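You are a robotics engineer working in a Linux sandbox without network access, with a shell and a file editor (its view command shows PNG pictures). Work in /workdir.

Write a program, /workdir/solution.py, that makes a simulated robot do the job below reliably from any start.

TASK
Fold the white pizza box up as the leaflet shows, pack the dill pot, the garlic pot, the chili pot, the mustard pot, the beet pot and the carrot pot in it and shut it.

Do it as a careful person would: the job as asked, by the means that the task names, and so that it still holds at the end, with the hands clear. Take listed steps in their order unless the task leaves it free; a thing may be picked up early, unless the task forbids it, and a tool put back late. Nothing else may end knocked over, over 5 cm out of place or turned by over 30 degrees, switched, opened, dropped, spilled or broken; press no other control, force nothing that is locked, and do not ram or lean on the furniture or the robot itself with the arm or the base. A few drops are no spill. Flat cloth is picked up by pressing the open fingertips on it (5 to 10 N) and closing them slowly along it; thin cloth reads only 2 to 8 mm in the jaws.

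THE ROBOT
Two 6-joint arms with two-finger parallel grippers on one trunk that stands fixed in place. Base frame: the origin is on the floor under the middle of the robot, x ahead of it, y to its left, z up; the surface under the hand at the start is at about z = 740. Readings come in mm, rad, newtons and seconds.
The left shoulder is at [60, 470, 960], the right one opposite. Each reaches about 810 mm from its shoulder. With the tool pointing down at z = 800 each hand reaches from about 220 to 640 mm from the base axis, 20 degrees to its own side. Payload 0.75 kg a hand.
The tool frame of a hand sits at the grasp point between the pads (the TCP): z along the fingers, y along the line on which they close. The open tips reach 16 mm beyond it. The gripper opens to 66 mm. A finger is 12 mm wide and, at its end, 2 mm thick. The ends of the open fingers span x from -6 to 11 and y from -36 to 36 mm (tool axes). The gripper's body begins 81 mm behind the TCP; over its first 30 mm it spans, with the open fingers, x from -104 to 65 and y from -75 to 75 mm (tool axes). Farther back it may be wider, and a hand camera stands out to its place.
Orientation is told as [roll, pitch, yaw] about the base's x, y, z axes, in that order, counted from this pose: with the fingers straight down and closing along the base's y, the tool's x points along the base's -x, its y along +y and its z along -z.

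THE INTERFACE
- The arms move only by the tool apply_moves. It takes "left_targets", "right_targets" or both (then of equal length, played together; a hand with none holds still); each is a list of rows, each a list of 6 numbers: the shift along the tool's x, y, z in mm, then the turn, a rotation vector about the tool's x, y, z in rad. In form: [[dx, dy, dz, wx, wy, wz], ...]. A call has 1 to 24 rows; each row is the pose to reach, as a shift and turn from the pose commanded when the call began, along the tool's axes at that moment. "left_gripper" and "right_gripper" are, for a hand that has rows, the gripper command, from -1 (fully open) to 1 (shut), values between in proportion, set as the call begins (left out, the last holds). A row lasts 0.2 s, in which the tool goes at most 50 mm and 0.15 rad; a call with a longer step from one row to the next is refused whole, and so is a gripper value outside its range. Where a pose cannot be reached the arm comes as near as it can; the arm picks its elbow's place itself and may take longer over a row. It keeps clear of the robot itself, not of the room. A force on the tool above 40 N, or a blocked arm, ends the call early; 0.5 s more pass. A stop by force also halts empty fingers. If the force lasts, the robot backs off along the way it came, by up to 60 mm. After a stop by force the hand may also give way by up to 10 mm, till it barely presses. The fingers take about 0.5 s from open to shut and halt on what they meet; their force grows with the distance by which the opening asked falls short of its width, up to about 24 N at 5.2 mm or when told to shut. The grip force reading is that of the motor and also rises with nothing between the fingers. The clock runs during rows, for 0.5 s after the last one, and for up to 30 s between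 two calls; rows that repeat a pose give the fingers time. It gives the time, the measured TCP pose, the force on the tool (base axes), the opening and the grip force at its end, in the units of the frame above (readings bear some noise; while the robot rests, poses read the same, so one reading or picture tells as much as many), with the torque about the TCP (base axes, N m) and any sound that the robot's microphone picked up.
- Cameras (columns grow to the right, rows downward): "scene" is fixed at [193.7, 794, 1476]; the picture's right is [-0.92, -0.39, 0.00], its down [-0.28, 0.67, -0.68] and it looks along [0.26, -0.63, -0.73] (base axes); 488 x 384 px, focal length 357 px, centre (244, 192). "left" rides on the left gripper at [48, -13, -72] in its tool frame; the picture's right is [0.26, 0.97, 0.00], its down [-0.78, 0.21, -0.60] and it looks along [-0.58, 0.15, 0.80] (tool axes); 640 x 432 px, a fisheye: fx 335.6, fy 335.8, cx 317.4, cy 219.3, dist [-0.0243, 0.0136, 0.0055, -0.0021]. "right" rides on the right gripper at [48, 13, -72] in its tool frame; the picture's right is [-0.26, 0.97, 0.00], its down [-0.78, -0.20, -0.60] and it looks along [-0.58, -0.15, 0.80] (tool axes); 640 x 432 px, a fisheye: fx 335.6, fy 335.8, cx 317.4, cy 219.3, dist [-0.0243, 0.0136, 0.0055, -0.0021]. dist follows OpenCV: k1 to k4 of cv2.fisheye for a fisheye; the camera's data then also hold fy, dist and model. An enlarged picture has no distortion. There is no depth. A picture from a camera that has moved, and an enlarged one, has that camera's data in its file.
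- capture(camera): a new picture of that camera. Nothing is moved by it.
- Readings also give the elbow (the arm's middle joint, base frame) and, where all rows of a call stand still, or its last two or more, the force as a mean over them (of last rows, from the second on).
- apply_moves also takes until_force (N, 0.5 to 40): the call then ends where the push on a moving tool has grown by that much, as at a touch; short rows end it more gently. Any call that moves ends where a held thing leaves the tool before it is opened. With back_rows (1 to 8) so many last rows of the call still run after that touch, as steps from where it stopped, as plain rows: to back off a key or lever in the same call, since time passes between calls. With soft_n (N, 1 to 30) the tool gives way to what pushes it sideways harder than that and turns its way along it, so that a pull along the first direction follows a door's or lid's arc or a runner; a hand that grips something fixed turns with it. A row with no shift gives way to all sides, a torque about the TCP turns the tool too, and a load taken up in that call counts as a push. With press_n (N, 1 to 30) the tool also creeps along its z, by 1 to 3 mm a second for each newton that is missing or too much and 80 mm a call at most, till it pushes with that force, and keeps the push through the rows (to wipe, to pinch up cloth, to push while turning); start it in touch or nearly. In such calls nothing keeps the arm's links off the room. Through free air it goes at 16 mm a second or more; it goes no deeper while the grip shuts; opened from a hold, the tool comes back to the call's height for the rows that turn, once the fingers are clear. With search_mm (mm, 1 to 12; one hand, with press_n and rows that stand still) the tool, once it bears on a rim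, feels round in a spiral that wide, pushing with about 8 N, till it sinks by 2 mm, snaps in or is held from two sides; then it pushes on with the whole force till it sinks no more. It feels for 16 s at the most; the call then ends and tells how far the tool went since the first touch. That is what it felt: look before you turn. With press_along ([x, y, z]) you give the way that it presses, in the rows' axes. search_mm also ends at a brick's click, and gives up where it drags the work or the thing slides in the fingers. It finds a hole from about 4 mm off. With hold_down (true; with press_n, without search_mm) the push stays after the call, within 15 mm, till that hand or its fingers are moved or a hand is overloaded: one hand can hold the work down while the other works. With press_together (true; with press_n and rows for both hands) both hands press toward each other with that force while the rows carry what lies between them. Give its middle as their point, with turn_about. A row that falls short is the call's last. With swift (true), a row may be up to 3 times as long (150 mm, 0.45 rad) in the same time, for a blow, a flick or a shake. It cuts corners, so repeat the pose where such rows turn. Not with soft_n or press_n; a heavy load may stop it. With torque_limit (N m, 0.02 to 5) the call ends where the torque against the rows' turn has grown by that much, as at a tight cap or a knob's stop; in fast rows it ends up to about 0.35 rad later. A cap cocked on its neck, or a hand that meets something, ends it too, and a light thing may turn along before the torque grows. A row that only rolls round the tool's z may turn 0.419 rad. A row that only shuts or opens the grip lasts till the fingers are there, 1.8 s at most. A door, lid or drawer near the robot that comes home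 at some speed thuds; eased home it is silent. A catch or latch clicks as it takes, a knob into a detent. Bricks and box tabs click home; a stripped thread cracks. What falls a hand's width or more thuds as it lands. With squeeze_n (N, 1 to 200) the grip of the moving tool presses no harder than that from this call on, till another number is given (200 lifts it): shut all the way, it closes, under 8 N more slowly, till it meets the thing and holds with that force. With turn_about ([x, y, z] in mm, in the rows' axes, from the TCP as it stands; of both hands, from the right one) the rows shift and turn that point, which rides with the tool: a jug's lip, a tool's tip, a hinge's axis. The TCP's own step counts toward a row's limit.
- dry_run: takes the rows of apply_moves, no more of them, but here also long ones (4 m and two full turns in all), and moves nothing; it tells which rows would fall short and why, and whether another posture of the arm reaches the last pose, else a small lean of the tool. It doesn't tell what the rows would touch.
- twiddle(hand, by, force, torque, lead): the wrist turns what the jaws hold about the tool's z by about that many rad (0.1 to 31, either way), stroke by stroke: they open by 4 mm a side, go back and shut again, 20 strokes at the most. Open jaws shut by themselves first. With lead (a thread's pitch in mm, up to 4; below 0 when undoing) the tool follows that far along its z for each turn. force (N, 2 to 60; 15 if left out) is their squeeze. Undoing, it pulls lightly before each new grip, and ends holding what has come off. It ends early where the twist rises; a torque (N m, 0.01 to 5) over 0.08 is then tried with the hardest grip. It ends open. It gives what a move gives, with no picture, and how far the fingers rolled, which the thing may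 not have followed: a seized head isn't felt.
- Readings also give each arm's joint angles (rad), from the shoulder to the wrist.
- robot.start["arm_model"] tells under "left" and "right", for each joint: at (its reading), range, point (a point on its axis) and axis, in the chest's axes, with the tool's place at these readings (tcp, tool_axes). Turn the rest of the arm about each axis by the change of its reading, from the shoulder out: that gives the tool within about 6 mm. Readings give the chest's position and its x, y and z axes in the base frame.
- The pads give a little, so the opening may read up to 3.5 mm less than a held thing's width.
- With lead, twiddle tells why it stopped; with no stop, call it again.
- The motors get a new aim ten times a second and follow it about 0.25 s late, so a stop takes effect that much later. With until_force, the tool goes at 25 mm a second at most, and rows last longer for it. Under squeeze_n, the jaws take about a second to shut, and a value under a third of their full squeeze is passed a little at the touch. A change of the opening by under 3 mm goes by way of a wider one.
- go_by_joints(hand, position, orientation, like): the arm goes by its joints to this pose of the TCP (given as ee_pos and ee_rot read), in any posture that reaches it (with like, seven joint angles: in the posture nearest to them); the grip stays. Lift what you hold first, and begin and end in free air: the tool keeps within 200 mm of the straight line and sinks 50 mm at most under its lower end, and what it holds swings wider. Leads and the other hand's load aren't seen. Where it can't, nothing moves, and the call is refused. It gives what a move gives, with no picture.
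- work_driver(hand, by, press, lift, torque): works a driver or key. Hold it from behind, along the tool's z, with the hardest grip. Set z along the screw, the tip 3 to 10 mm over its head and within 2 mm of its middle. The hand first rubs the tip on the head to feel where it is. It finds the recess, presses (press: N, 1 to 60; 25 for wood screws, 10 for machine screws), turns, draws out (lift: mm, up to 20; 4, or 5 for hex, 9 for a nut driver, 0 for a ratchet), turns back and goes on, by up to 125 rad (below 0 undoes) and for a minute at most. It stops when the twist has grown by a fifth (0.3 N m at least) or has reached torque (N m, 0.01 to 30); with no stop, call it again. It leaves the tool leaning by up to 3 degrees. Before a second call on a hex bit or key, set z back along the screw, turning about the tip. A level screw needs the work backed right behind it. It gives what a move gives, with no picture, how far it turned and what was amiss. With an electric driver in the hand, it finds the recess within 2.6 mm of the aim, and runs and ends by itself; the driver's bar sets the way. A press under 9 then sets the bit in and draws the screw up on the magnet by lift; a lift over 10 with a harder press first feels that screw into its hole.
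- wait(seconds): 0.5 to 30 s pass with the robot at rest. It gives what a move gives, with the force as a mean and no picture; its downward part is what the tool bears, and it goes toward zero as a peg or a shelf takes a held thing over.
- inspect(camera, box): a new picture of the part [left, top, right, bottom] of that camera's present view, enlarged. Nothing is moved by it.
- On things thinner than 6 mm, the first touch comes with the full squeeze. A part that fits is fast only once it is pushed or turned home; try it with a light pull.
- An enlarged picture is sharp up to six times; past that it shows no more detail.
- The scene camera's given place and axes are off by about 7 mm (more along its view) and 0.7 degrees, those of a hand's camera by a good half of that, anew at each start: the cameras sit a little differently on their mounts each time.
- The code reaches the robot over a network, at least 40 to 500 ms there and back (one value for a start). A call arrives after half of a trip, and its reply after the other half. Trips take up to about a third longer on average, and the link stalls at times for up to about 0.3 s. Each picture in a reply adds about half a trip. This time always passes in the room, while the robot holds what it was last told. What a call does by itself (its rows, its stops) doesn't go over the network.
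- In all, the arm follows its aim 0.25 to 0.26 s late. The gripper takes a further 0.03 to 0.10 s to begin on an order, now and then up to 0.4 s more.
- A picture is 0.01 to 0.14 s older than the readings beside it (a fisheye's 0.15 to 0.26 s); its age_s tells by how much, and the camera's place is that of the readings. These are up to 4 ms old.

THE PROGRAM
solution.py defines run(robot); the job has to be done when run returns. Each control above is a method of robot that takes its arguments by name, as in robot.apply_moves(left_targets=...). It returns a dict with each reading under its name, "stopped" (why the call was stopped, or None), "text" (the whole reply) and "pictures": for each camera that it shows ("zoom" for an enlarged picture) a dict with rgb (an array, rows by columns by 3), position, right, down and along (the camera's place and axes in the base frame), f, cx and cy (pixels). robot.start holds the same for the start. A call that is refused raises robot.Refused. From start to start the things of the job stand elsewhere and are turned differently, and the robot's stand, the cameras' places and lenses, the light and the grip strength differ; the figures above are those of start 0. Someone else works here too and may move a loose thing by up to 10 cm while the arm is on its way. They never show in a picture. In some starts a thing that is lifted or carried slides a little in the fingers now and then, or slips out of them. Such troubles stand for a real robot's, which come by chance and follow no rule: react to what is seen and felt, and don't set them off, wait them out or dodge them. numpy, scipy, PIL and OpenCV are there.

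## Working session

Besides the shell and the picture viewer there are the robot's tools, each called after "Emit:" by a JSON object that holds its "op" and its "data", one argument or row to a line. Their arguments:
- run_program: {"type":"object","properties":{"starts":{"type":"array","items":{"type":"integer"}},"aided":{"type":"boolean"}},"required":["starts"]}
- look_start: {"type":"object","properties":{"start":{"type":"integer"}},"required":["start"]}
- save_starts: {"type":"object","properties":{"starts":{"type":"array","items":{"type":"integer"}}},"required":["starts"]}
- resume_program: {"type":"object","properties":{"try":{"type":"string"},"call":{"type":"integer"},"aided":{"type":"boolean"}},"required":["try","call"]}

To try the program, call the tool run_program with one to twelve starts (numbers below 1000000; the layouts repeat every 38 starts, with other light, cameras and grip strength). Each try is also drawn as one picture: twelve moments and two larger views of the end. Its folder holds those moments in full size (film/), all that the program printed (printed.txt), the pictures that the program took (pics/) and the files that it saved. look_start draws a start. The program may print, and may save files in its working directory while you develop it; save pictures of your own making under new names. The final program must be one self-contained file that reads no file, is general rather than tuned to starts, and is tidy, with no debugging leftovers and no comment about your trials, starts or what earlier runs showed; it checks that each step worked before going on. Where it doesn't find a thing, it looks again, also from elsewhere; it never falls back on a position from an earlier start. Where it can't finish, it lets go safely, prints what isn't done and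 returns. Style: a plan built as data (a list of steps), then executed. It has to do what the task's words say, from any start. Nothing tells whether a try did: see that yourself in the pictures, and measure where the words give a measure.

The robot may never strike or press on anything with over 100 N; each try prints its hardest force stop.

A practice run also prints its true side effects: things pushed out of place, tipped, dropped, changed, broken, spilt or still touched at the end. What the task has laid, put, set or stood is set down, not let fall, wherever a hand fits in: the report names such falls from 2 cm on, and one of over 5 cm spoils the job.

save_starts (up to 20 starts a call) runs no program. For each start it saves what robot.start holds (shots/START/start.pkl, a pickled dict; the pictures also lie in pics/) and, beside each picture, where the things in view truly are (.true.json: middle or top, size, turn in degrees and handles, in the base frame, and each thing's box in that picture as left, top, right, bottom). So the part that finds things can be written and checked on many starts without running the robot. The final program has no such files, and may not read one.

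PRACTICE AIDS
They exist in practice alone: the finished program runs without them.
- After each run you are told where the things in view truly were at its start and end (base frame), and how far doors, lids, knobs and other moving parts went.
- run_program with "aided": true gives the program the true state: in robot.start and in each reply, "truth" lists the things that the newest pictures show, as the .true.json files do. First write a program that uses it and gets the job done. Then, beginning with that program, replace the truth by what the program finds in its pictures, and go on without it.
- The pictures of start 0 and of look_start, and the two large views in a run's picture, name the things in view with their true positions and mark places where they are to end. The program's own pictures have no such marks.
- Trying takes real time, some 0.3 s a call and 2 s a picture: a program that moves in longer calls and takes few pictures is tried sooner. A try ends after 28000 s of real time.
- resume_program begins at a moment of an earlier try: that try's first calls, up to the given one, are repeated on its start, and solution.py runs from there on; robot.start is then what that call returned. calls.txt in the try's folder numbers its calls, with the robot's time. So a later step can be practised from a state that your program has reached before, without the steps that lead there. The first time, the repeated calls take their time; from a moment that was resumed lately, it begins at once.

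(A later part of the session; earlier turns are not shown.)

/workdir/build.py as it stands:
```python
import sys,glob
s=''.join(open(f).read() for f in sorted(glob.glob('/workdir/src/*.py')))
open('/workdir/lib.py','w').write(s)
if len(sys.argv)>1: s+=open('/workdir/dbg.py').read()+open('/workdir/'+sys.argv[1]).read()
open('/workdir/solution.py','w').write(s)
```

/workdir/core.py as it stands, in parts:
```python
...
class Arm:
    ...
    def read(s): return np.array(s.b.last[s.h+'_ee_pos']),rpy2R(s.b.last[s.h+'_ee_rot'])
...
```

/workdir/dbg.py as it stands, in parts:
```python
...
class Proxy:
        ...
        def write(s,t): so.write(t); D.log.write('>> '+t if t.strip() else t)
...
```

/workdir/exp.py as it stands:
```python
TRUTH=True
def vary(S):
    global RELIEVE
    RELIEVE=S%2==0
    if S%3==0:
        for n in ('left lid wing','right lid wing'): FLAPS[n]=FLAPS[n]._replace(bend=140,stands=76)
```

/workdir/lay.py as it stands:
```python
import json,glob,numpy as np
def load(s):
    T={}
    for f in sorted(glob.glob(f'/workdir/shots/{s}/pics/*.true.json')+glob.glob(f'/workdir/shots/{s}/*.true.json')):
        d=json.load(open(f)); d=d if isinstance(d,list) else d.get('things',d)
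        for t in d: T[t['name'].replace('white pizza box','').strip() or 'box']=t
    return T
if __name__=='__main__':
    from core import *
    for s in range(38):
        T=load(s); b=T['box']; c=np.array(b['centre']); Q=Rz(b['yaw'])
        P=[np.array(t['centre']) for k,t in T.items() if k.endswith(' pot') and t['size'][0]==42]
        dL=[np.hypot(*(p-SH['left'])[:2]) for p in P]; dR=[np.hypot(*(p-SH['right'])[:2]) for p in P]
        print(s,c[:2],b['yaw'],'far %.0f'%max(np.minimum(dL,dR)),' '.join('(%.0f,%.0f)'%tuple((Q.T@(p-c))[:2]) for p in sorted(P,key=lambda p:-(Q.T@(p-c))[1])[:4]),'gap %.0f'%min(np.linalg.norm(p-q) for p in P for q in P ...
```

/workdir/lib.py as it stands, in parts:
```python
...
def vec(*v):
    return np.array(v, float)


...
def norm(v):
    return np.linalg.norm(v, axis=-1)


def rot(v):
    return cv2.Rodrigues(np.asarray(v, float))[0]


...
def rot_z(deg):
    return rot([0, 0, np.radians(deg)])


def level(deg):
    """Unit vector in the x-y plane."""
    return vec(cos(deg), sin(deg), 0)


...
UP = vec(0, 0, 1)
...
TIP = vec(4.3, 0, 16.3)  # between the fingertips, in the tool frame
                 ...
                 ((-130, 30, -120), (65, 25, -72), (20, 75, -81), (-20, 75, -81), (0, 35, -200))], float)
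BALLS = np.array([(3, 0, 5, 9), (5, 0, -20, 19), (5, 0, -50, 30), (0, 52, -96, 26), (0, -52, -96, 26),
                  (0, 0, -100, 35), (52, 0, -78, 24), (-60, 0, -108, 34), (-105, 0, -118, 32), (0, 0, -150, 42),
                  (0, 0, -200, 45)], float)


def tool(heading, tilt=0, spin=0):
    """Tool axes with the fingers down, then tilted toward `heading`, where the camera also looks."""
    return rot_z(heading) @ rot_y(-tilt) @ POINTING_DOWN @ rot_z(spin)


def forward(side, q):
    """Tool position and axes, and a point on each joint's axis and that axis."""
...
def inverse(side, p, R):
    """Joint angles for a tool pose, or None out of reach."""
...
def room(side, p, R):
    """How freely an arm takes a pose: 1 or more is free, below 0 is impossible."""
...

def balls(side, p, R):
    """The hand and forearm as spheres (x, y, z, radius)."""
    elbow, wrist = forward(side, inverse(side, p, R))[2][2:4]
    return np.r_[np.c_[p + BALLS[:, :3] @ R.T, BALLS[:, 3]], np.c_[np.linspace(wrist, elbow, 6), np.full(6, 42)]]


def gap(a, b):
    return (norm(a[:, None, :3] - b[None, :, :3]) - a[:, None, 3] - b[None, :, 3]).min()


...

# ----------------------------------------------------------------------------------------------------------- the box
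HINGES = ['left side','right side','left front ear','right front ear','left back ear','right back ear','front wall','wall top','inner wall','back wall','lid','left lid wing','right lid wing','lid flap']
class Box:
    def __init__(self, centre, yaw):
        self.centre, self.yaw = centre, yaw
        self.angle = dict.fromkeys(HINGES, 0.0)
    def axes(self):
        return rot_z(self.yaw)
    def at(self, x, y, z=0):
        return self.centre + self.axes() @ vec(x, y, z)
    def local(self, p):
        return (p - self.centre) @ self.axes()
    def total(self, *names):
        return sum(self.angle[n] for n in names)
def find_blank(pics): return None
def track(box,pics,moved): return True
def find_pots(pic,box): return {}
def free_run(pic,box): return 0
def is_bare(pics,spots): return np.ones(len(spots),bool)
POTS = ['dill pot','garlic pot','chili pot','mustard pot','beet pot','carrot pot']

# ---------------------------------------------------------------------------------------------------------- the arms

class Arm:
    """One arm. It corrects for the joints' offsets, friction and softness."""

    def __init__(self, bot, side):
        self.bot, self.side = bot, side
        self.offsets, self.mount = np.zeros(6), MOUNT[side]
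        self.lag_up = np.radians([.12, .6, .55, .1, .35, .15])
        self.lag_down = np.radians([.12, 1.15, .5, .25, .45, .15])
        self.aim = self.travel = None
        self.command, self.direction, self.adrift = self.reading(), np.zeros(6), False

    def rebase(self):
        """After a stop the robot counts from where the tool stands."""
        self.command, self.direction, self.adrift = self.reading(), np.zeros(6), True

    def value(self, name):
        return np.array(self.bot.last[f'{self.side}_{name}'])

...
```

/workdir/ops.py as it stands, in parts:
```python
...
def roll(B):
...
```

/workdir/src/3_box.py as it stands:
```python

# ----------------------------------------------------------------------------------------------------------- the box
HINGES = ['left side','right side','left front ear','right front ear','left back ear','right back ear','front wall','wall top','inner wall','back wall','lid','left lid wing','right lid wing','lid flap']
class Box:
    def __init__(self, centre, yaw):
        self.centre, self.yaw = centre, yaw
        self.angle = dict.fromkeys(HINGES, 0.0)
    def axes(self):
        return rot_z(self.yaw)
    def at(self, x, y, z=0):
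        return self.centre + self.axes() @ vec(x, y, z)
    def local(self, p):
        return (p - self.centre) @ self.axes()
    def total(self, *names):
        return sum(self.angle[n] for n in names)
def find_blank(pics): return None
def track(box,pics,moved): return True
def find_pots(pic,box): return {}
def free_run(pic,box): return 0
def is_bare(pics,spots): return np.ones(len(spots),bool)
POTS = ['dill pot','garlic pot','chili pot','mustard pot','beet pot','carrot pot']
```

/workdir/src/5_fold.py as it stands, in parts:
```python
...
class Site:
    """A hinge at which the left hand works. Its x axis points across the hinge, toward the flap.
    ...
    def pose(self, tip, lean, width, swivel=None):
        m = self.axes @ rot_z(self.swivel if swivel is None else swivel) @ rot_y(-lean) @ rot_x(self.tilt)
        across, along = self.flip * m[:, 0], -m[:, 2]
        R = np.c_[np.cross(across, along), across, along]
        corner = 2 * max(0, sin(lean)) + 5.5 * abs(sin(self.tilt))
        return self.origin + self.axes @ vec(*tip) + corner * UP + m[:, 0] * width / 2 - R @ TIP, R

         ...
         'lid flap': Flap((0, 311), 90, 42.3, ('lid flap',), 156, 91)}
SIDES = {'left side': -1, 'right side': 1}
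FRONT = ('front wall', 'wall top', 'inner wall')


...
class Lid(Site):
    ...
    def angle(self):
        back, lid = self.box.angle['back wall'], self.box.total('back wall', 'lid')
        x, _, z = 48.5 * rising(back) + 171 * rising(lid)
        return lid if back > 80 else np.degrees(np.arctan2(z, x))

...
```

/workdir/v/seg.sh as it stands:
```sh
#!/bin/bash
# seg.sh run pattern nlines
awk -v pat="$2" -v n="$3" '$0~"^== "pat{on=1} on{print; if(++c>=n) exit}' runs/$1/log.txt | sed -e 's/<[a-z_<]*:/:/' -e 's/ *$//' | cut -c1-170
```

```bash
cd /workdir; sed -e 's/<[a-z_<]*:/:/' -e 's/ *$//' runs/052_start7/log.txt | awk '/^== fold in the right front/{on=1} on' | head -24 | cut -c1-150; grep -n -B12 "^== fold in the right front" runs/052_start7/log.txt | cut -c1-150 | head -14; echo; v/seg.sh 052_start24 "roll the" 140 | awk '/hold_front|free_front|jaws|wait|to:|go_by|swing/' | sed -n '/^9[5-9]\|^10/p' | tail -32 | head -24
```

```text
== fold in the right front ear 383 t=583 real 499
384 swing: l 380 386 80 w 44/0 F 3 -1 -1
385 to: l 380 387 24 w 44/0 F 0 -1 1
386 jaws: l 379 388 23 w 0/26 F -1 -0 1
>> Trouble (fold in the right front ear): the side wall is not in the fingers
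387 let_go: l 378 389 27 w 20/0 F 3 -1 -2
388 let_go: l 384 379 78 w 20/0 F 0 0 -2
389 rise: l 385 379 112 w 20/0 F -0 1 -2
390 swing: l 325 322 267 w 66/0 F 1 0 -1
391 swing: l 289 327 296 w 66/0 F 2 -2 1
392 jaws: l 288 328 297 w 66/0 F 2 -1 0
393 TRACK 1 True [298.7 350.4] -155.7 ls=83 rs=80 rfe=-1 rbe=-1  0.0s
394 swing: l 379 388 80 w 44/0 F 1 0 1
395 to: l 379 388 25 w 44/0 F 1 -1 2
396 to: l 379 388 23 w 44/0 F -2 1 0
397 to: l 380 388 24 w 44/0 F 1 -1 -2
398 jaws: l 381 387 24 w 0/26 F 1 -0 -3
>> Trouble (fold in the right front ear): the side wall is not in the fingers
399 let_go: l 382 387 27 w 20/0 F -0 0 -2
400 let_go: l 387 377 76 w 20/0 F -1 1 -2
401 rise: l 387 377 111 w 20/0 F 1 -0 -2
402 swing: l 326 322 266 w 66/0 F 1 0 -2
403 swing: l 290 327 295 w 66/0 F 3 -0 0
404 jaws: l 289 327 296 w 66/0 F 3 -1 1
373-372 wait<overbend<stand_flap: A -41 5 4 B -24 5 13 ph 28 w 20/5 F 6 -2 16 | 136 | -14 4 0  
374-373 press<overbend<stand_flap: A -42 4 5 B -26 4 14 ph 28 w 19/0 F 2 0 7 | 120 | -21 4 -1  
375-374 press<slide_jaws<overbend: A -41 -1 7 B -18 -1 19 ph 28 w 26/0 F -2 1 1 | 92 | -30 1 -2 3 
376-375 press<slide_jaws<overbend: A -44 -1 5 B -14 -1 21 ph 28 w 34/0 F -1 1 1 | 85 | -32 1 -3 1 
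377-376 press<slide_jaws<overbend: A -44 -1 4 B -8 -0 23 ph 28 w 41/0 F -2 1 1 | 82 | -33 1 -3  
378-377 press<slide_jaws<overbend: A -45 -1 4 B -2 -1 26 ph 28 w 48/0 F -3 2 4 | 82 | -33 1 -3  
379-378 press<overbend<stand_flap: A -45 -1 3 B 3 -2 9 ph 8 w 48/0 F -6 2 21 | 82 | -33 1 -3  
380-379 press<slide_jaws<overbend: A -47 -1 3 B 18 -1 11 ph 7 w 66/0 F -8 2 19 | 82 | -36 1 -3  
381-380 leave<overbend<stand_flap: A -39 -2 81 B 26 -2 90 ph 8 w 66/0 F -1 -0 -1 | 80 | -151 -73 -109 97 
382-381 swing<view<look: l 419 254 127 w 66/0 F -2 1 -0 !! heard: thud, thud
383-382 jaws<picture<_p: l 420 254 129 w 66/0 F -2 1 0 
384-383 TRACK 1 True [318.8 242.7] -7.7 ls=83 rs=80 rfe=-1 rbe=-1  0.0s
385:== fold in the right front ear 383 t=583 real 499

992 jaws: l 403 165 117 w 66/0 F 3 -2 -2
996 swing: A -209 -112 269 B -145 -127 270 ph 0 w 66/0 F 1 2 1 | 54 36 82 | -0 0 0
997 swing: l 377 283 284 w 66/0 F -2 1 -1
998 jaws: l 377 282 285 w 66/0 F -2 1 -2
1000 swing: l 404 147 119 w 66/0 F -3 2 -0
1001 jaws: l 404 146 119 w 66/0 F -1 2 -1
1003 swing: A 4 1 78 B 51 1 81 ph 4 w 47/0 F -3 -3 0 | 54 36 82 85 85 87 87 | 0 0 0
1004 to: A 1 1 55 B 48 1 59 ph 4 w 47/0 F -1 -0 1 | 54 36 82 85 85 87 87 | 0 0 0
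1005 to: A 0 1 54 B 47 1 57 ph 4 w 47/0 F 1 3 1 | 54 36 82 85 85 87 87 | 0 0 0
1006 to: A 0 0 53 B 47 0 57 ph 4 w 47/0 F 3 5 2 | 54 36 82 85 85 87 87 | -0 0 0
1007 to: A 0 -1 56 B 47 -1 59 ph 4 w 47/0 F -1 -0 -2 | 54 36 82 85 85 87 87 | -1 -1 -0
1008 to: A -0 1 56 B 47 1 59 ph 4 w 47/0 F 2 3 -1 | 54 36 82 85 85 87 87 | -1 -1 -0
1022 jaws: A -14 0 13 B -12 0 13 ph -0 w 2/28 F -3 -3 8 | 7 49 125 86 86 87 92 | -12 2 -2 1
1023 wait: A -13 1 13 B -12 1 13 ph -0 w 2/28 F -3 -1 9 | 8 49 125 86 86 87 92 | -12 1 -2 1
1024 jaws: A -14 1 13 B -11 1 13 ph -0 w 2/9 F -2 -0 10 | 8 49 125 86 86 87 92 | -12 1 -2 1
1025 swing: R 223 53 207 w 0/22 F 3 -2 1 | 8 49 125 86 86 87 92 | -12 1 -3 1
1026 swing: R 29 -95 137 w 0/22 F 3 -2 0 | 8 49 125 86 86 87 92 | -11 1 -3 1
1027 to: R -18 -98 61 w 0/22 F 4 -1 2 | 8 50 125 86 86 87 92 | -11 2 -3 1
1028 to: R -21 -99 63 w 0/22 F 2 0 0 | 8 50 125 86 86 86 92 | -11 2 -3 1
1029 to: R -19 -101 60 w 0/22 F -2 0 -1 | 8 50 125 86 86 86 92 | -11 2 -3 1
1030 to: R -19 -101 59 w 0/22 F -2 -0 -1 | 8 50 125 86 86 86 92 | -11 2 -3 1
1031 to: R -19 -99 61 w 0/22 F -0 -1 -2 | 8 50 125 86 86 86 92 | -11 2 -3 1
1032 hold_front: R -20 -100 52 w 0/22 F 4 -1 3 | 8 50 125 86 86 87 92 | -11 2 -3 1
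1033 hold_front: R -20 -96 49 w 0/22 F -0 -1 13 | 7 49 125 86 86 92 92 | -11 1 -3 1
```

```bash
cd /workdir; v/seg.sh 052_start25 "fold up the back" 48 | grep -v "jaws: l\|swing: l"; grep -B6 -A3 "own way" runs/052_start21/log.txt | head -12| cut -c1-220
```

```text
== fold up the back wall and the lid 1366 t=2036 real 1660
1369 to: l 316 138 22 w 44/0 F -0 -0 1
1370 to: l 315 141 20 w 44/0 F 1 -2 -1
1371 to: l 316 140 22 w 44/0 F 0 0 -2
1372 to: l 317 140 23 w 44/0 F 3 -2 -2
1374 move_box: l 315 171 23 w 2/33 F 2 -4 2
1375 to: l 315 172 23 w 2/34 F 2 -3 2
1376 to: l 315 173 23 w 2/33 F -2 -2 6
1378 rise: l 317 174 73 w 30/0 F -0 -1 -2
1381 TRACK 1 True [403. 165.] -6.0 ls=90 rs=89 lfe=90 rfe=90 lbe=82 rbe=76 fw=89 wt=92 iw=87 llw=73 rlw=73 lf=95  0.0s
1384 TRACK 1 True [401.4 163.1] -6.5 ls=90 rs=89 lfe=90 rfe=90 lbe=82 rbe=76 fw=89 wt=92 iw=87 llw=73 rlw=73 lf=95  0.0s
1385 rise<look<_l2: A 245 20 262 B 245 -46 261 ph -0 w 66/0 F -1 -0 -2 | -0 0 95 73 73 90 89 | 0 0 0
1388 TRACK 1 True [401.4 163.1] -6.5 ls=90 rs=89 lfe=90 rfe=90 lbe=82 rbe=76 fw=89 wt=92 iw=87 llw=73 rlw=73 lf=95  0.0s
1389 swing: R -581 21 268 w 66/0 F 0 -1 2 | -0 0 95 73 73 90 89 | 0 0 0
1390 swing: R -234 52 153 w 0/26 F -2 1 2 | -0 0 95 73 73 90 89 | 0 0 0
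1391 swing: R -219 53 137 w 0/25 F -2 2 0 | -0 0 95 73 73 90 89 | 0 0 0
1392 to: R -169 60 62 w 0/26 F -3 2 1 | -0 0 95 73 73 90 89 | 0 0 0
1393 to: R -167 60 64 w 0/26 F -4 1 1 | -0 0 95 73 73 90 89 | 0 0 0
1394 to: R -171 63 58 w 0/26 F 1 -1 0 | -0 0 95 73 73 90 89 | 0 0 0
1395 to: R -169 59 62 w 0/25 F -2 1 0 | -0 0 95 73 73 90 89 | 0 0 0
1396 to: R -167 59 64 w 0/26 F -1 0 -1 | -0 0 95 73 73 90 89 | 0 0 0
1397 hold_front: R -167 59 53 w 0/26 F -4 1 2 | -0 0 95 73 73 90 89 | 0 -0 0
1398 hold_front: R -166 58 52 w 0/26 F -2 0 13 | -0 0 95 73 73 90 90 | 0 0 0
1399 hold_front: R -166 58 51 w 0/25 F -3 2 22 | -0 0 95 73 73 90 90 | 0 0 0
1400 swing: A 206 -0 76 B 236 -0 76 ph -0 w 30/0 F 1 -1 1 | -0 -0 95 73 73 90 90 | 0 0 0
1401 to: A 206 -1 15 B 236 -1 15 ph 0 w 30/0 F -0 -1 1 | -0 -0 95 73 73 90 90 | 0 0 0
1402 to: A 204 0 14 B 234 0 14 ph -0 w 30/0 F 0 -3 -0 | -0 -0 95 73 73 90 90 | 0 0 0
1403 jaws: A 223 0 14 B 225 0 14 ph 0 w 2/34 F 3 -2 -0 | -0 -0 90 73 73 90 90 | 0 0 0
1404 raise_lid: A 104 1 195 B 105 1 197 ph 50 w 2/33 F 2 3 -3 | -0 51 72 73 73 90 90 | 3 1 0 4
1405 wait: A 104 -0 197 B 105 -0 198 ph 51 w 2/33 F 2 2 -1 | -0 51 72 73 73 90 90 | 3 -1 -0 4
1406 raise_lid: A 191 -0 116 B 192 -0 117 ph 21 w 2/34 F 1 -2 1 | -0 32 77 73 73 90 90 | 2 -1 -0 2
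1407 jaws: A 171 -0 108 B 209 0 122 ph 21 w 40/0 F 0 -1 1 | -0 21 78 73 73 90 90 | 2 -1 -0 1
1408 raise_lid: A 139 0 154 B 200 1 178 ph 21 w 66/0 F -0 -0 -3 | -0 21 78 73 73 90 90 | 2 -1 -0 1
1409 rise<look<_l2: A 136 0 261 B 198 0 284 ph 21 w 66/0 F -0 -0 -0 | -0 21 78 73 73 90 90 | 2 -0 0 1
1412 TRACK 1 True [401.4 163.1] -6.5 ls=90 rs=90 lfe=90 rfe=90 lbe=82 rbe=76 fw=89 wt=93 iw=87 l=21 llw=73 rlw=73 lf=78  0.0s
1413 swing: A 174 -1 127 B 236 -1 104 ph -20 w 66/0 F -1 -0 1 | -0 21 78 73 73 90 90 | 0 0 0
1076 to<hold_front<roll_front: R -17 -99 58 w 0/21 F -5 -0 -3 | 90 60 120 90 90 89 89 | -5 3 0  
1077 to<hold_front<roll_front: R -20 -100 68 w 0/21 F -2 -0 -2 | 90 60 120 90 90 89 89 | -5 3 0  
1078 hold_front<roll_front: R -21 -102 55 w 0/21 F 5 -0 4 | 90 60 120 90 90 89 89 | -5 3 0  
1079 hold_front<roll_front: R -22 -101 55 w 0/21 F 10 -2 19 | 90 61 118 90 90 90 89 | -6 3 -0  
1080 hold_front<roll_front: R -22 -101 54 w 0/21 F 1 0 27 | 90 71 109 90 90 90 89 | -6 3 -0  
1081 hold_front<roll_front: R -23 -101 54 w 0/20 F -1 -1 26 | 90 73 108 90 90 89 89 | -6 3 -0  !! right hand out of reach, : row 1 (row 1: the arm would meet the robot's body; short by 16.0 mm and 0.035 rad)
>> Trouble (roll the inner wall over until its tabs click): the robot is in its own way
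1082 let_go: R -24 -107 57 w 18/0 F -7 -1 22 | 90 84 97 | -7 3 0 7 !! heard: click, click
1083 let_go: R 20 -120 56 w 19/0 F -6 2 12 | 90 84 97 | 4 -15 21 2 
1084 rise<let_go: R 33 -122 57 w 20/0 F -6 2 -2 | 90 84 97 | 7 -17 23 2 
```

```bash
cd /workdir; v/seg.sh 052_start24 "roll the" 140 | awk '/^>>/{exit} {print}' | tail -24 | grep -v " to:" | head -18; grep "TRACK\|^==" runs/052_start7/log.txt | head -24 | cut -c1-90; grep -B4 "own way" runs/052_start15/log.txt | head -5| cut -c1-250
```

```text
970 swing: R 476 -32 269 w 66/0 F -0 1 1 | 91 58 121 90 90 90 90 | -5 2 0 1
971 swing: R 241 59 205 w 0/22 F 4 -1 0 | 91 59 121 90 90 90 90 | -5 2 0 1
972 swing: R 34 -95 130 w 0/22 F 4 -0 2 | 91 59 120 90 90 90 90 | -5 2 0 1
978 hold_front: R -21 -100 54 w 0/22 F 7 -1 5 | 91 59 120 90 90 90 90 | -5 2 -0
979 hold_front: R -22 -100 54 w 0/21 F 4 -1 17 | 90 59 120 90 90 90 90 | -6 2 -0
980 hold_front: R -22 -100 54 w 0/22 F 2 -1 28 | 90 60 119 90 90 90 90 | -6 3 -0
981 hold_front: R -22 -100 54 w 0/22 F -3 1 36 | 90 60 119 90 90 90 90 | -6 3 -0
982 jaws: A -15 -0 15 B -5 -0 14 ph -0 w 10/4 F 0 2 3 | 90 70 109 90 90 90 90 | -5 2 -1 1
983 jaws: A -15 -0 14 B -5 -0 14 ph -0 w 11/0 F 1 2 0 | 90 70 108 90 90 90 90 | -5 2 -1 1
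984 jaws: A -17 -1 14 B -4 -1 14 ph -1 w 13/0 F 0 0 1 | 90 70 108 90 90 90 90 | -5 2 -1 1
985 free_front: R 92 -82 128 w 0/22 F -4 1 -2 | 90 55 119 90 90 90 89 | -2 2 6
986 swing: R 426 44 227 w 66/0 F -1 3 0 | 90 54 121 90 90 89 89 | -3 3 4
987 swing: R 471 -31 263 w 66/0 F -1 3 0 | 90 53 120 90 90 89 88 | -3 4 4
988 roll_front: A -26 -0 22 B 4 -0 22 ph 1 w 30/0 F 2 3 -2 | 88 47 104 89 89 88 88 | 3 6 4 1
989 leave: A -26 -1 100 B 4 -1 100 ph 1 w 30/1 F -0 1 -2 | 87 46 100 89 89 88 88 | 9 5 2 13
990 swing: l 421 152 94 w 30/1 F -1 0 1
991 swing: l 404 164 117 w 66/0 F 4 -2 -2
992 jaws: l 403 165 117 w 66/0 F 3 -2 -2
== find the blank 0 t=0 real 0
== measure the room on the table 19 t=30 real 28
== calibrate the right hand 24 t=44 real 38
== move pots out of the way 41 t=74 real 68
== fold up one side wall 113 t=193 real 151
116 TRACK 1 True [496.1 344.1] 33.2   0.0s
138 TRACK 1 True [496.1 344.1] 33.2 ls=7  0.0s
163 TRACK 1 True [498.3 345.7] 33.1 ls=29  0.0s
192 TRACK 1 True [504.1 348.4] 33.1 ls=73  0.0s
217 TRACK 1 True [506.2 353.4] 33.1 ls=84  0.0s
== fold up the other side wall 217 t=337 real 274
228 TRACK 1 True [403. 225.] -6.0 ls=84  0.0s
231 TRACK 1 True [403.  226.9] -5.0 ls=84  0.0s
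255 TRACK 1 True [403.  226.9] -5.0 ls=84 rs=8  0.0s
278 TRACK 1 True [385.4 230.6] -5.6 ls=83 rs=30  0.0s
307 TRACK 1 True [382.2 226.4] -3.5 ls=83 rs=73  0.0s
334 TRACK 1 True [371.8 228.3] -3.6 ls=83 rs=81 rfe=-1 rbe=-1  0.0s
359 TRACK 1 True [351.2 234.4] -4.3 ls=83 rs=82  0.0s
383 TRACK 1 True [318.8 242.7] -7.7 ls=83 rs=80 rfe=-1 rbe=-1  0.0s
== fold in the right front ear 383 t=583 real 499
393 TRACK 1 True [298.7 350.4] -155.7 ls=83 rs=80 rfe=-1 rbe=-1  0.0s
405 TRACK 1 True [298.7 350.4] -155.7 ls=83 rs=80 rfe=-1 rbe=-1  0.0s
1006 to<hold_front<roll_front: R -16 -100 61 w 0/24 F 1 -0 -0 | 90 59 120 90 90 89 89 | -3 5 -1  
1007 hold_front<roll_front: R -17 -102 56 w 0/24 F 8 -2 8 | 90 59 120 90 90 89 89 | -3 5 -1  
1008 hold_front<roll_front: R -18 -101 55 w 0/24 F 12 -3 23 | 90 60 120 90 90 89 89 | -4 6 -1  
1009 hold_front<roll_front: R -19 -101 55 w 0/24 F 7 -3 28 | 90 60 119 90 90 89 89 | -5 5 -1  !! right hand out of reach, : row 1 (row 1: the arm would meet the robot's body; short by 7.0 mm and 0.017 rad)
>> Trouble (roll the inner wall over until its tabs click): the robot is in its own way
```

```bash
cd /workdir; cat src/2_see.py; cat mock.py | head -70
```

```text
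# ---------------------------------------------------------------------------------------------------------- pictures

class Picture:
    """A picture with its camera's lens and pose."""

    def __init__(self, data):
        self.rgb = data['rgb']
        self.p = np.array(data['position'], float)
        u, _, v = np.linalg.svd(np.c_[data['right'], data['down'], data['along']])
        self.R = u @ v
        self.f = vec(data['f'], data.get('fy', data['f']))
        self.c = vec(data['cx'], data['cy']) - .5
        self.dist = data['dist'] if data.get('model') == 'fisheye' else None
        self.joints = None
        image = self.rgb.astype('f4')
        self.blue = cv2.GaussianBlur(image[..., 2], (0, 0), .7)
        soft = cv2.GaussianBlur(image, (0, 0), 1)
        pale = (soft[..., 2] > .6 * soft[..., 0]) & (soft.max(2) > 90)
        self.white = np.percentile(soft[..., 2][pale], 80) if pale.sum() > 200 else 180.0
        dark = cv2.morphologyEx((soft.max(2) < .42 * self.white).astype('u1'), cv2.MORPH_OPEN, np.ones((7, 7)))
        self.dark = cv2.dilate(dark, np.ones((7, 7))).astype('f4')

    def project(self, points, p=None, R=None):
        x = (points - (self.p if p is None else p)) @ (self.R if R is None else R)
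        if self.dist is None:
            return self.c + self.f * x[..., :2] / np.maximum(x[..., 2:], 1)
        r = np.hypot(x[..., 0], x[..., 1]) + 1e-9
        t = np.arctan2(r, x[..., 2])
        return self.c + self.f * x[..., :2] * (t * np.polyval([*self.dist[::-1], 1], t * t) / r)[..., None]


def sample(image, uv, fill=0):
    flat = np.asarray(uv, 'f4').reshape(len(uv), -1, 2)
    out = cv2.remap(image.astype('f4', copy=False), flat[..., 0], flat[..., 1], cv2.INTER_LINEAR, borderValue=fill)
    return out.reshape(uv.shape[:-1] + image.shape[2:])


def find_edges(pic, uv, outward, reach):
    """Where white card ends along each pixel's `outward` direction: offset, whether found, whether in view."""
    steps = np.arange(-reach - 2, reach + 2.1, .5)
    rays = uv[:, None] + outward[:, None] * steps[:, None]
    blue, hidden = sample(pic.blue, rays), sample(pic.dark, rays, 1) > .3
    drop = (blue[:, :-4] - blue[:, 4:]) / pic.white
    drop[hidden[:, 2:-2] | hidden[:, :-4] | hidden[:, 4:]] = 0
    before, mid, after = drop[:, :-2], drop[:, 1:-1], drop[:, 2:]
    peak = (mid >= before) & (mid > after) & (mid > .13) & (before > 0) & (after > 0)
    score = np.where(peak, np.minimum(mid, .3) / (1 + (steps[3:-3] / reach) ** 2), 0)
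    at = np.arange(len(uv)), score.argmax(1)
    offset = steps[3:-3][at[1]] + .25 * (before[at] - after[at]) / np.minimum(before[at] - 2 * mid[at] + after[at], -1e-6)
    return offset, score.max(1) > 0, ~hidden[:, len(steps) // 2]


# The straight cut edges of the flat blank's right half.
FLAT_EDGES = [((0, -191.55), (30, -191.55)), ((34, -194.5), (61.5, -194.5)), ((65.5, -191.5), (80.7, -191.5)),
              ((80.7, -191.5), (83.6, -147)), ((89, -147.3), (122.5, -147.3)), ((122.5, -147), (132.5, -127)),
              ((132.45, -127), (132.45, -88.2)), ((134.35, -88.2), (134.35, 88.2)), ((132.45, 88.2), (132.45, 122)),
              ((133.45, 122.5), (123.2, 142.8)), ((122.5, 144.4), (92, 144.45)), ((121.8, 188), (121.8, 290)),
              ((122.3, 291.1), (83.8, 306.2)), ((78.2, 310.4), (66.6, 349.3)), ((65.5, 353.3), (0, 353.3))]


def flat_outline():
    """Points on the flat blank's outline and their outward normals."""
    points, normals = [], []
    for a, b in FLAT_EDGES:
        a, b = vec(*a, 3), vec(*b, 3)
        t = (b - a) / norm(b - a)
        for point, m in product(np.linspace(a + 2.5 * t, b - 2.5 * t, max(2, int(norm(b - a) / 4))), (1, -1)):
            points.append(point * [m, 1, 1])
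            normals.append(np.cross(t, UP) * [m, 1, 1])
    return np.array(points), np.array(normals)


def fit_flat(pic, box):
    """Match the flat blank's outline with the camera left free: model points, their pixels and normals, or None."""
    points, normals = flat_outline()
    p, R = p0, R0 = box.local(pic.p), box.axes().T @ pic.R
    prior = np.diag([1 / 12 ** 2] * 3 + [1 / .1 ** 2] * 3)
    for reach in (30, 20, 12, 6, 3, 3):
        uv = pic.project(points, p, R)
        outward = (pic.project(points + np.cross(normals, UP), p, R) - uv)[:, ::-1] * [1, -1]
        outward *= (np.sign(((pic.project(points + normals, p, R) - uv) * outward).sum(1)) / norm(outward))[:, None]
        offset, found, seen = find_edges(pic, uv, outward, reach)
        model, pixels, outward = points[found], (uv + outward * offset[:, None])[found], outward[found]
        if found.sum() < 30:
            return None

        def errors(x):
            return ((pic.project(model, p + x[:3], rot(x[3:]) @ R) - pixels) * outward).sum(1)

        for _ in range(4):
            r = errors(np.zeros(6))
            J = np.array([(errors(e) - r) / e.max() for e in np.diag([.1] * 3 + [.001] * 3)]).T
            weight = .25 / (max(.5, reach / 6) ** 2 + r ** 2)
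            moved = np.r_[p - p0, log_rot(R @ R0.T)]
            x = -np.linalg.solve(J.T @ (J * weight[:, None]) + prior, J.T @ (weight * r) + prior @ moved)
            p, R = p + x[:3], rot(x[3:]) @ R
    return (model, pixels, outward) if (abs(r) < 1).sum() > .55 * seen.sum() else None


# The outlines of the open fingertips in the left camera, about their usual pixels.
FINGERTIPS = [(vec(213, 141), np.array([[-48.1, -7.1], [1.7, -15.6], [-1.7, 15.6], [-20.7, 52.9]]), 1),
              (vec(419.5, 191), np.array([[44.7, 11.1], [6.3, -13.0], [-6.3, 13.0], [1.0, 52.4]]), -1)]


def find_fingertips(pic, side):
    bright = cv2.GaussianBlur(pic.rgb.astype('f4').max(2), (0, 0), .7)
    contrast = np.log(bright + 20)

    def mirrored(uv):
        return uv if side == 'left' else uv * [-1, 1] + [2 * pic.c[0], 0]

    tips = []
    for usual, shape, turn in FINGERTIPS:
        points = np.concatenate([a + np.outer(np.linspace(.12, .88, 12), b - a) for a, b in zip(shape, shape[1:])])
        along = np.diff(shape, axis=0)
        outward = np.repeat(turn * along[:, ::-1] * [1, -1] / norm(along)[:, None], 12, axis=0)
        grid = usual + np.mgrid[-28:29, -28:29].reshape(2, -1, 1).transpose(1, 2, 0)
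        outside, inside = (sample(contrast, mirrored(grid + points + k * outward)) for k in (2, -2))
        tip = grid[np.minimum(outside - inside, .7).mean(1).argmax(), 0]
        steps = np.arange(-5, 5.1, .5)
        for spread in (2, .8, .8):
            profile = sample(bright, mirrored((tip + points)[:, None] + outward[:, None] * steps[:, None]))
            rise = np.maximum(profile[:, 2:] - profile[:, :-2], 0) ** 2
            offset = rise @ steps[1:-1] / (rise.sum(1) + 1e-6)
            weight = np.minimum(rise.max(1) / 300, 1) / (1 + (offset / spread) ** 2)
            tip = tip + np.linalg.solve(outward.T @ (outward * weight[:, None]) + 1e-3 * np.eye(2),
                                        outward.T @ (weight * offset))
        tips.append(mirrored(tip))
    return np.array(tips)

"""kinematic dry run of the whole plan: finds python errors, reach problems and pot plans"""
import sys,pickle,time,traceback; import numpy as np
import lib as L
from lib import *
from lay import load
class Refused(Exception): pass
def frames():
    f=sys._getframe(); o={}
    while f: o.setdefault(f.f_code.co_name,f); f=f.f_back
    return o
class Robot:
    Refused=Refused
    def __init__(s,S):
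        st=pickle.load(open(f'shots/{S}/start.pkl','rb')); s.n=0; s.rows=0; s.w={'left':66,'right':66}; s.log=[]
        s.P={h:(np.array(st[h+'_ee_pos']),Rotation.from_euler('xyz',st[h+'_ee_rot']).as_matrix()@POINTING_DOWN) for h in s.w}
        s.start=s.reply(); s.start['pictures']={}; s.mingap=999
    def reply(s):
        r=dict(stopped=None,text=''); F=frames()
        for h,(p,R) in s.P.items():
            q=inverse(h,p,R)
            if q is None: q=s.q[h]
            s.q=getattr(s,'q',{}); s.q[h]=q
            r.update({h+'_ee_pos':p,h+'_ee_rot':Rotation.from_matrix(R@POINTING_DOWN).as_euler('xyz'),h+'_joint angles':np.insert(q,2,0),h+'_opening':max(s.w[h],41 if 'carry' in F else 3),h+'_gripper_force':14,h+'_contact_force':[0,0,0 if 'roll_front' in F else 15]})
        return r
    def apply_moves(s,**k):
        s.n+=1
        for h in s.w:
            if h+'_targets' in k:
                p,R=s.P[h]; T=np.array(k[h+'_targets']); s.rows+=len(T); assert len(T)<=24 and norm(np.diff(np.r_[[[0,0,0]],T[:,:3]],axis=0)).max()<50
                for t in T[::2]:
                    s.P[h]=(p+R@t[:3],R@rot(t[3:]))
                    if all(inverse(a,*s.P[a]) is not None for a in s.w):
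                        g=gap(*[balls(a,*s.P[a]) for a in s.w])
                        if g<s.mingap: s.mingap=g; s.where=[n for n in frames() if n in dir(L)][:2]
                s.P[h]=(p+R@T[-1,:3],R@rot(T[-1,3:]))
                if h+'_gripper' in k: s.w[h]=(1-k[h+'_gripper'])*33
        return s.reply()
    def wait(s,seconds): s.rows+=5*seconds; return s.reply()
def one(S):
    T=load(S); robot=Robot(S); pots={n:vec(*T[n]['centre'][:2],740) for n in POTS}; carries=[]
    L.find_blank=lambda pics:Box(vec(*T['box']['centre'][:2],740),T['box']['yaw'])
    def pic(arm): arm.jaws(None,1); arm.lag_up*=0; arm.lag_down*=0; robot.pics=getattr(robot,'pics',0)+1
    Arm.picture=pic; Arm.calibrate=lambda s,v,b,m:len(v)>=4 or print('  few views',s.side,len(v)); Arm.learn=lambda s:None
    L.free_run=lambda p,b:{31:478,13:535,1:540,25:545,35:550,34:535,14:545,11:545}.get(S,700); L.is_bare=lambda v,s:np.ones(len(s),bool)
    L.find_pots=lambda p,b:dict(pots); L.STIFFNESS=STIFFNESS*1e3
    def track(box,pics,moved):
        F=frames(); a=box.angle; last=robot.__dict__.setdefault('seen',{}); step=F['attempt'].f_locals['step'].text; k=last[step]=last.get(step,0)+('move_box' not in F and 'drag_blank' not in F)
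        if 'move_box' in F or 'drag_blank' in F or k<2: return True
        if 'stand_flap' in F: n=moved[-1]; a[n]=a[n]+28 if 'lift_flap' in F else 66 if a[n]<60 else 93 if n=='lid flap' else 85
        elif 'fold_ear' in F: n=moved[0]; a[n]=45 if a[n]<30 else 70 if a[n]<60 else 82; a[moved[1]]=78
        elif 'raise_front' in F: a['front wall']+=25; a['inner wall']=68
        elif 'straighten_sides' in F: a[moved[0]]=86
        elif 'roll_front' in F and len(moved)>3: a.update({'front wall':90,'wall top':90,'inner wall':90})
        elif 'raise_lid' in F and k>2: a['back wall']=9 if k==3 else 40; a['lid']=10
        elif 'shut_lid' in F: a['back wall']=a['lid']=90
        return True
    L.track=track
    def carry(bot,name,arm,tilt,spin,goal,put):
        CARRY(bot,name,arm,tilt,spin,goal,put); pots[name]=goal; carries.append(f"{arm.side[0]}{tilt}{'>' if in_box(bot.box,goal) else ''}")
    L.carry=carry; t=time.time()
    try: L.run(robot)
    except Exception: traceback.print_exc()
    print(S,'calls',robot.n,'pics',robot.pics,'sim %.0f'%(robot.rows*.2+robot.n*.8),'gap %.0f'%robot.mingap,robot.where,' '.join(carries),'%.0fs'%(time.time()-t))
CARRY=L.carry
for S in map(int,sys.argv[1:] or range(38)): one(S)
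```

```bash
cd /workdir; python - <<'E'
import re
# ---- box model
open('src/3_box.py','w').write('''
# ----------------------------------------------------------------------------------------------------------- the box

# A panel hangs on its parent by a hinge through `hinge`; `facing` points across it. All is given for the flat blank.
Panel = namedtuple('Panel', 'parent hinge facing corners')
CARD = 3.0


def both_halves(*corners):
    return list(corners) + [(-x, y) for x, y in corners[::-1]]


def blank_panels():
    panels = {
        'base': Panel(None, (0, 0), 0, both_halves((86.5, -91.7), (86.5, 91.6))),
        'front wall': Panel('base', (0, -91.7), -90, both_halves((87.7, -139.6), (87.7, -91.7))),
        'wall top': Panel('front wall', (0, -139.6), -90, both_halves((85.5, -146.4), (85.5, -139.6))),
        'inner wall': Panel('wall top', (0, -146.4), -90, both_halves((80.7, -191.5), (83.6, -146.4))),
        'back wall': Panel('base', (0, 91.6), 90, both_halves((86, 91.6), (86, 140.1))),
        'lid': Panel('back wall', (0, 140.1), 90, both_halves((82.3, 140.1), (82.3, 310.4))),
        'lid flap': Panel('lid', (0, 310.4), 90, both_halves((78.2, 310.4), (65.5, 353.3)))}
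    for side, m in (('left', -1), ('right', 1)):
        for name, parent, hinge, facing, corners in (
                ('side', 'base', (86.5, 0), 90 - 90 * m, ((86.5, -88.2), (134.35, -88.2), (134.35, 88.2), (86.5, 88.2))),
                ('front ear', f'{side} side', (110, -88.2), -90,
                 ((89, -147.3), (122.5, -147.3), (132.45, -127), (132.45, -88.2), (89, -88.2))),
                ('back ear', f'{side} side', (110, 88.2), 90,
                 ((89, 88.2), (132.45, 88.2), (132.45, 124), (122.5, 144.4), (89, 144.4))),
                ('lid wing', 'lid', (82.3, 240), 90 - 90 * m,
                 ((82.3, 144), (102, 156), (115, 171), (121.8, 188), (121.8, 291), (82.3, 306.5)))):
            panels[f'{side} {name}'] = Panel(parent, (m * hinge[0], hinge[1]), facing, [(m * x, y) for x, y in corners[::m]])
    return panels


PANELS = blank_panels()
HINGES = tuple(PANELS)[1:]
SIDES = {'left side': -1, 'right side': 1}
FRONT = ('front wall', 'wall top', 'inner wall')
COVER = ('back wall', 'lid', 'lid flap', 'left lid wing', 'right lid wing')


def inside(corners, xy):
    """How far points lie within a convex polygon whose corners run anticlockwise."""
    corners = np.array(corners)
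    along = np.roll(corners, -1, 0) - corners
    inward = along[:, ::-1] * [-1, 1] / norm(along)[:, None]
    return (xy @ inward.T - (corners * inward).sum(1)).min(-1)


def spread_over(corners, step, margin=0):
    """Points spread over a panel of the flat blank."""
    low, high = np.min(corners, 0) + margin, np.max(corners, 0) - margin
    xy = np.array(list(product(*(np.linspace(a, b, int(abs(b - a) / step) + 2) for a, b in zip(low, high)))))
    xy = xy[inside(corners, xy) > margin - .1]
    return np.c_[xy, np.full(len(xy), CARD / 2)]


CLOUD = {name: spread_over(panel.corners, 17) for name, panel in PANELS.items()}


class Box:
    """The box's pose on the table and the angles of its hinges."""

    def __init__(self, centre, yaw, angle=()):
        self.centre, self.yaw = centre, yaw
        self.angle = dict.fromkeys(HINGES, 0.0) | dict(angle)

    def bent(self, names, angles):
        """The same box with other angles at some hinges."""
        return Box(self.centre, self.yaw, self.angle | dict(zip(names, angles)))

    def axes(self):
        return rot_z(self.yaw)

    def at(self, x, y, z=0):
        return self.centre + self.axes() @ vec(x, y, z)

    def local(self, p):
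        return (p - self.centre) @ self.axes()

    def total(self, *names):
        return sum(self.angle[name] for name in names)

    def frames(self):
        """For each panel, the turn and shift that take it from the flat blank to its place."""
        frames = {'base': (self.axes(), self.centre)}
        for name in HINGES:
            parent, hinge, facing, _ = PANELS[name]
            R, p = frames[parent]
            turn, hinge = rot(level(facing - 90) * np.radians(self.angle[name])), vec(*hinge, CARD / 2)
            frames[name] = R @ turn, p + R @ (hinge - turn @ hinge)
        return frames

    def balls(self, names=HINGES):
        """Panels as small spheres (x, y, z, radius)."""
        frames = self.frames()
        points = np.concatenate([CLOUD[name] @ frames[name][0].T + frames[name][1] for name in names])
        return np.c_[points, np.full(len(points), 3)]


def find_blank(pics): return None
def track(box,pics,moved): return True
def find_pots(pic,box): return {}
def free_run(pic,box): return 0
def is_bare(pics,spots): return np.ones(len(spots),bool)
POTS = ['dill pot','garlic pot','chili pot','mustard pot','beet pot','carrot pot']
''')
s=open('src/1_base.py').read()
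s=s.replace('''BALLS = np.array([(3, 0, 5, 9), (5, 0, -20, 19), (5, 0, -50, 30), (0, 52, -96, 26), (0, -52, -96, 26),
                  (0, 0, -100, 35), (52, 0, -78, 24), (-60, 0, -108, 34), (-105, 0, -118, 32), (0, 0, -150, 42),
                  (0, 0, -200, 45)], float)
''','''FINGER_BALLS = np.array([(4, 2, 9, 8), (5, 7, -16, 12), (5, 12, -48, 20)], float)
HAND_BALLS = np.array([(0, 52, -96, 26), (0, -52, -96, 26), (0, 0, -100, 35), (52, 0, -78, 24), (-60, 0, -108, 34),
                       (-105, 0, -118, 32), (0, 0, -150, 42), (0, 0, -200, 45)], float)
''')
s=s.replace('''def balls(side, p, R):
    """The hand and forearm as spheres (x, y, z, radius)."""
    elbow, wrist = forward(side, inverse(side, p, R))[2][2:4]
    return np.r_[np.c_[p + BALLS[:, :3] @ R.T, BALLS[:, 3]], np.c_[np.linspace(wrist, elbow, 6), np.full(6, 42)]]
''','''def balls(side, p, R, width=0):
    """The fingers, hand and forearm as spheres (x, y, z, radius)."""
    elbow, wrist = forward(side, inverse(side, p, R))[2][2:4]
    finger = FINGER_BALLS + [0, width / 2, 0, 0]
    hand = np.r_[finger, finger * [1, -1, 1, 1], HAND_BALLS]
    return np.r_[np.c_[p + hand[:, :3] @ R.T, hand[:, 3]], np.c_[np.linspace(wrist, elbow, 6), np.full(6, 42)]]
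''')
open('src/1_base.py','w').write(s)
s=open('src/5_fold.py').read()
s=s.replace("SIDES = {'left side': -1, 'right side': 1}\nFRONT = ('front wall', 'wall top', 'inner wall')\n","")
open('src/5_fold.py','w').write(s)
E
python build.py exp.py; cat > v/chk4.py <<'E'
import sys; sys.path.insert(0,'/workdir')
from lib import *
class B: pass
ROLL=[(16,72,0,47),(5,63,-3,47),(-4,59,-9,48),(-13,57,-13,48),(-21,56,-14,46),(-28,55,-14,42),(-34,54,-12,39),(-35,46,-6,39),(-35,38,0,38),(-22,15,0,21),(-13,12,0,10)]
res=[]
for x,y,yaw,X in product((375,390,403),(135,150,165,180),(-8,-2,4),(35,48)):
    bot=B(); bot.left=None; bot.box=box=Box(vec(x,y,740),yaw,{'left side':88,'right side':86,'left front ear':84,'right front ear':84,'left back ear':82,'right back ear':82,'front wall':52,'wall top':5,'inner wall':75})
    keys=[((a,0,z),l,w) for a,z,l,w in ROLL]
    site=Site(bot,(X,-91.7),-90,FRONT,keys,flips=(-1,))
    if site.free<0: continue
    left=np.concatenate([balls('left',*site.pose(*k),k[2]) for k in keys])
    card=np.concatenate([box.bent(FRONT,a).balls(FRONT) for a in ((52,5,75),(70,5,100),(88,5,90))])
    best=(-9,)
    for al,tilt,spin in product((0,12,25,38),range(14,50,4),(0,180)):
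        R=tool(yaw+90,tilt,spin); p=box.at(-87,al,31)-R@TIP
        fr=min(room('right',p+d*UP,R) for d in (-22,0,40))
        if fr>0:
            b=np.r_[balls('right',p,R),balls('right',p-15*UP,R)]; g=gap(left,b); c=gap(card,balls('right',p,R))
            best=max(best,(min(fr,(g-12)/20,c/10,site.free),fr,g,c,al,tilt,spin))
    res.append((best[0],x,y,yaw,X,site.free,site.tilt,*best[1:]))
for r in sorted(res,reverse=True)[:14]: print(' '.join('%.1f'%v if abs(v)<4 else '%.0f'%v for v in r))
E
python v/chk4.py
```

```text
-0.3 375 165 -8 48 0.8 0.0 0.1 7 -3.1 38 42 0.0
-0.5 375 150 -2.0 48 1.0 10 0.5 1.8 1.6 38 38 0.0
-0.5 375 165 4 48 1.1 10 0.2 1.8 1.6 38 38 0.0
-0.5 390 150 -8 48 1.0 10 0.1 1.8 1.6 38 38 0.0
-0.5 375 150 -8 48 1.3 10 0.3 1.8 1.6 38 38 0.0
-0.5 375 135 -8 48 0.8 10 0.8 1.8 1.6 38 38 0.0
-0.6 375 180 4 48 0.8 0.0 0.1 0.7 1.2 25 38 0.0
-0.6 375 180 -2.0 48 1.0 0.0 0.0 3.7 -6 38 46 0.0
-0.6 375 165 -2.0 35 0.8 0.0 0.3 -0.4 -3.1 38 42 0.0
-0.6 375 165 -8 35 1.1 0.0 0.1 -0.4 -3.1 38 42 0.0
-0.7 390 150 -8 35 1.3 10 0.1 -1.6 1.6 38 38 0.0
-0.7 390 135 -8 35 0.8 10 0.6 -1.6 1.6 38 38 0.0
-0.7 375 165 4 35 1.3 10 0.2 -1.6 1.6 38 38 0.0
-0.7 375 150 4 35 0.9 10 0.7 -1.6 1.6 38 38 0.0
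```

```bash
cd /workdir; cat > v/chk4.py <<'E'
import sys; sys.path.insert(0,'/workdir')
from lib import *
class B: pass
ROLL=[(16,72,0,47),(5,63,-3,47),(-4,59,-9,48),(-13,57,-13,48),(-21,56,-14,46),(-28,55,-14,42),(-34,54,-12,39),(-35,46,-6,39),(-35,38,0,38),(-22,15,0,21),(-13,12,0,10)]
res={'top':[],'base':[]}
for x,y,yaw,X in product((378,403),(135,165,195),(-8,2),(48,)):
    bot=B(); bot.left=None; bot.box=box=Box(vec(x,y,740),yaw,{'left side':88,'right side':86,'left front ear':84,'right front ear':84,'left back ear':82,'right back ear':82,'front wall':52,'wall top':5,'inner wall':75})
    keys=[((a,0,z),l,w) for a,z,l,w in ROLL]
    site=Site(bot,(X,-91.7),-90,FRONT,keys,flips=(-1,))
    if site.free<0: continue
    left=np.concatenate([balls('left',*site.pose(*k),k[2]) for k in keys[::2]])
    card=np.concatenate([box.bent(FRONT,a).balls(FRONT) for a in ((52,5,75),(70,5,100),(88,5,90))])
    wall=box.balls(['left side'])
    for kind in res:
      best=(-9,)
      for al,h,tilt,spin in product((-30,-5,20) if kind=='top' else (-20,10),(20,35,50,65,80),(40,50,58) if kind=='top' else (20,30,40),range(-180,180,45)):
        R=tool(yaw+h,tilt,spin); p=(box.at(-86.5,al,48)+12*level(yaw+h) if kind=='top' else box.at(-45,al,3))-R@TIP
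        fr=min(room('right',p+d*UP,R) for d in (-22,0,40))
        if fr>0.2:
            b0=balls('right',p,R); b=np.r_[b0,balls('right',p-15*UP,R)]; g=gap(left,b); c=gap(card,b0)
            c=min(c,gap(wall,b0) if kind=='base' else gap(wall,b0[6:]),(b0[6:,2]-b0[6:,3]).min()-740-25)
            best=max(best,(min(fr,(g-12)/20,c/10,site.free),fr,g,c,al,h,tilt,spin))
      res[kind].append((best[0],x,y,yaw,X,site.free,site.tilt,*best[1:]))
for k in res:
  print(k)
  for r in sorted(res[k],reverse=True)[:8]: print(' '.join('%.1f'%v if abs(v)<4 else '%.0f'%v for v in r))
E
python v/chk4.py
```

```text
top
0.8 403 165 2.0 48 1.3 18 0.8 31 11 -30 20 40 135
0.8 403 165 -8 48 1.1 10 0.8 28 13 -30 35 40 135
0.8 403 195 2.0 48 1.4 10 0.8 28 12 -5 50 50 -45
0.8 378 165 2.0 48 1.1 10 1.0 27 17 20 65 40 -45
0.7 403 135 -8 48 1.0 18 0.7 26 32 -5 35 40 -45
0.7 378 135 -8 48 1.5 18 0.7 30 26 20 50 40 -45
0.6 378 195 2.0 48 1.1 0.0 0.6 31 16 -30 50 40 -45
0.5 403 195 -8 48 1.0 0.0 0.5 31 8 -30 65 58 0.0
base
-1.2 403 135 2.0 48 0.9 25 0.3 -11 -12 10 50 30 -135
-1.3 378 165 2.0 48 1.1 10 0.3 -15 -13 10 50 40 0.0
-1.4 378 135 2.0 48 0.9 18 1.0 -5 -14 -20 35 40 90
-1.4 403 165 2.0 48 1.3 18 0.6 -5 -14 -20 35 40 90
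-1.4 403 135 -8 48 1.0 18 0.8 -5 -14 -20 35 40 90
-1.4 378 135 -8 48 1.5 18 0.3 -5 -14 -20 35 40 90
-1.5 403 165 -8 48 1.1 10 0.3 -17 -15 -20 80 30 -135
-1.6 378 195 2.0 48 1.1 0.0 0.4 -1.1 -16 -20 50 40 90
```

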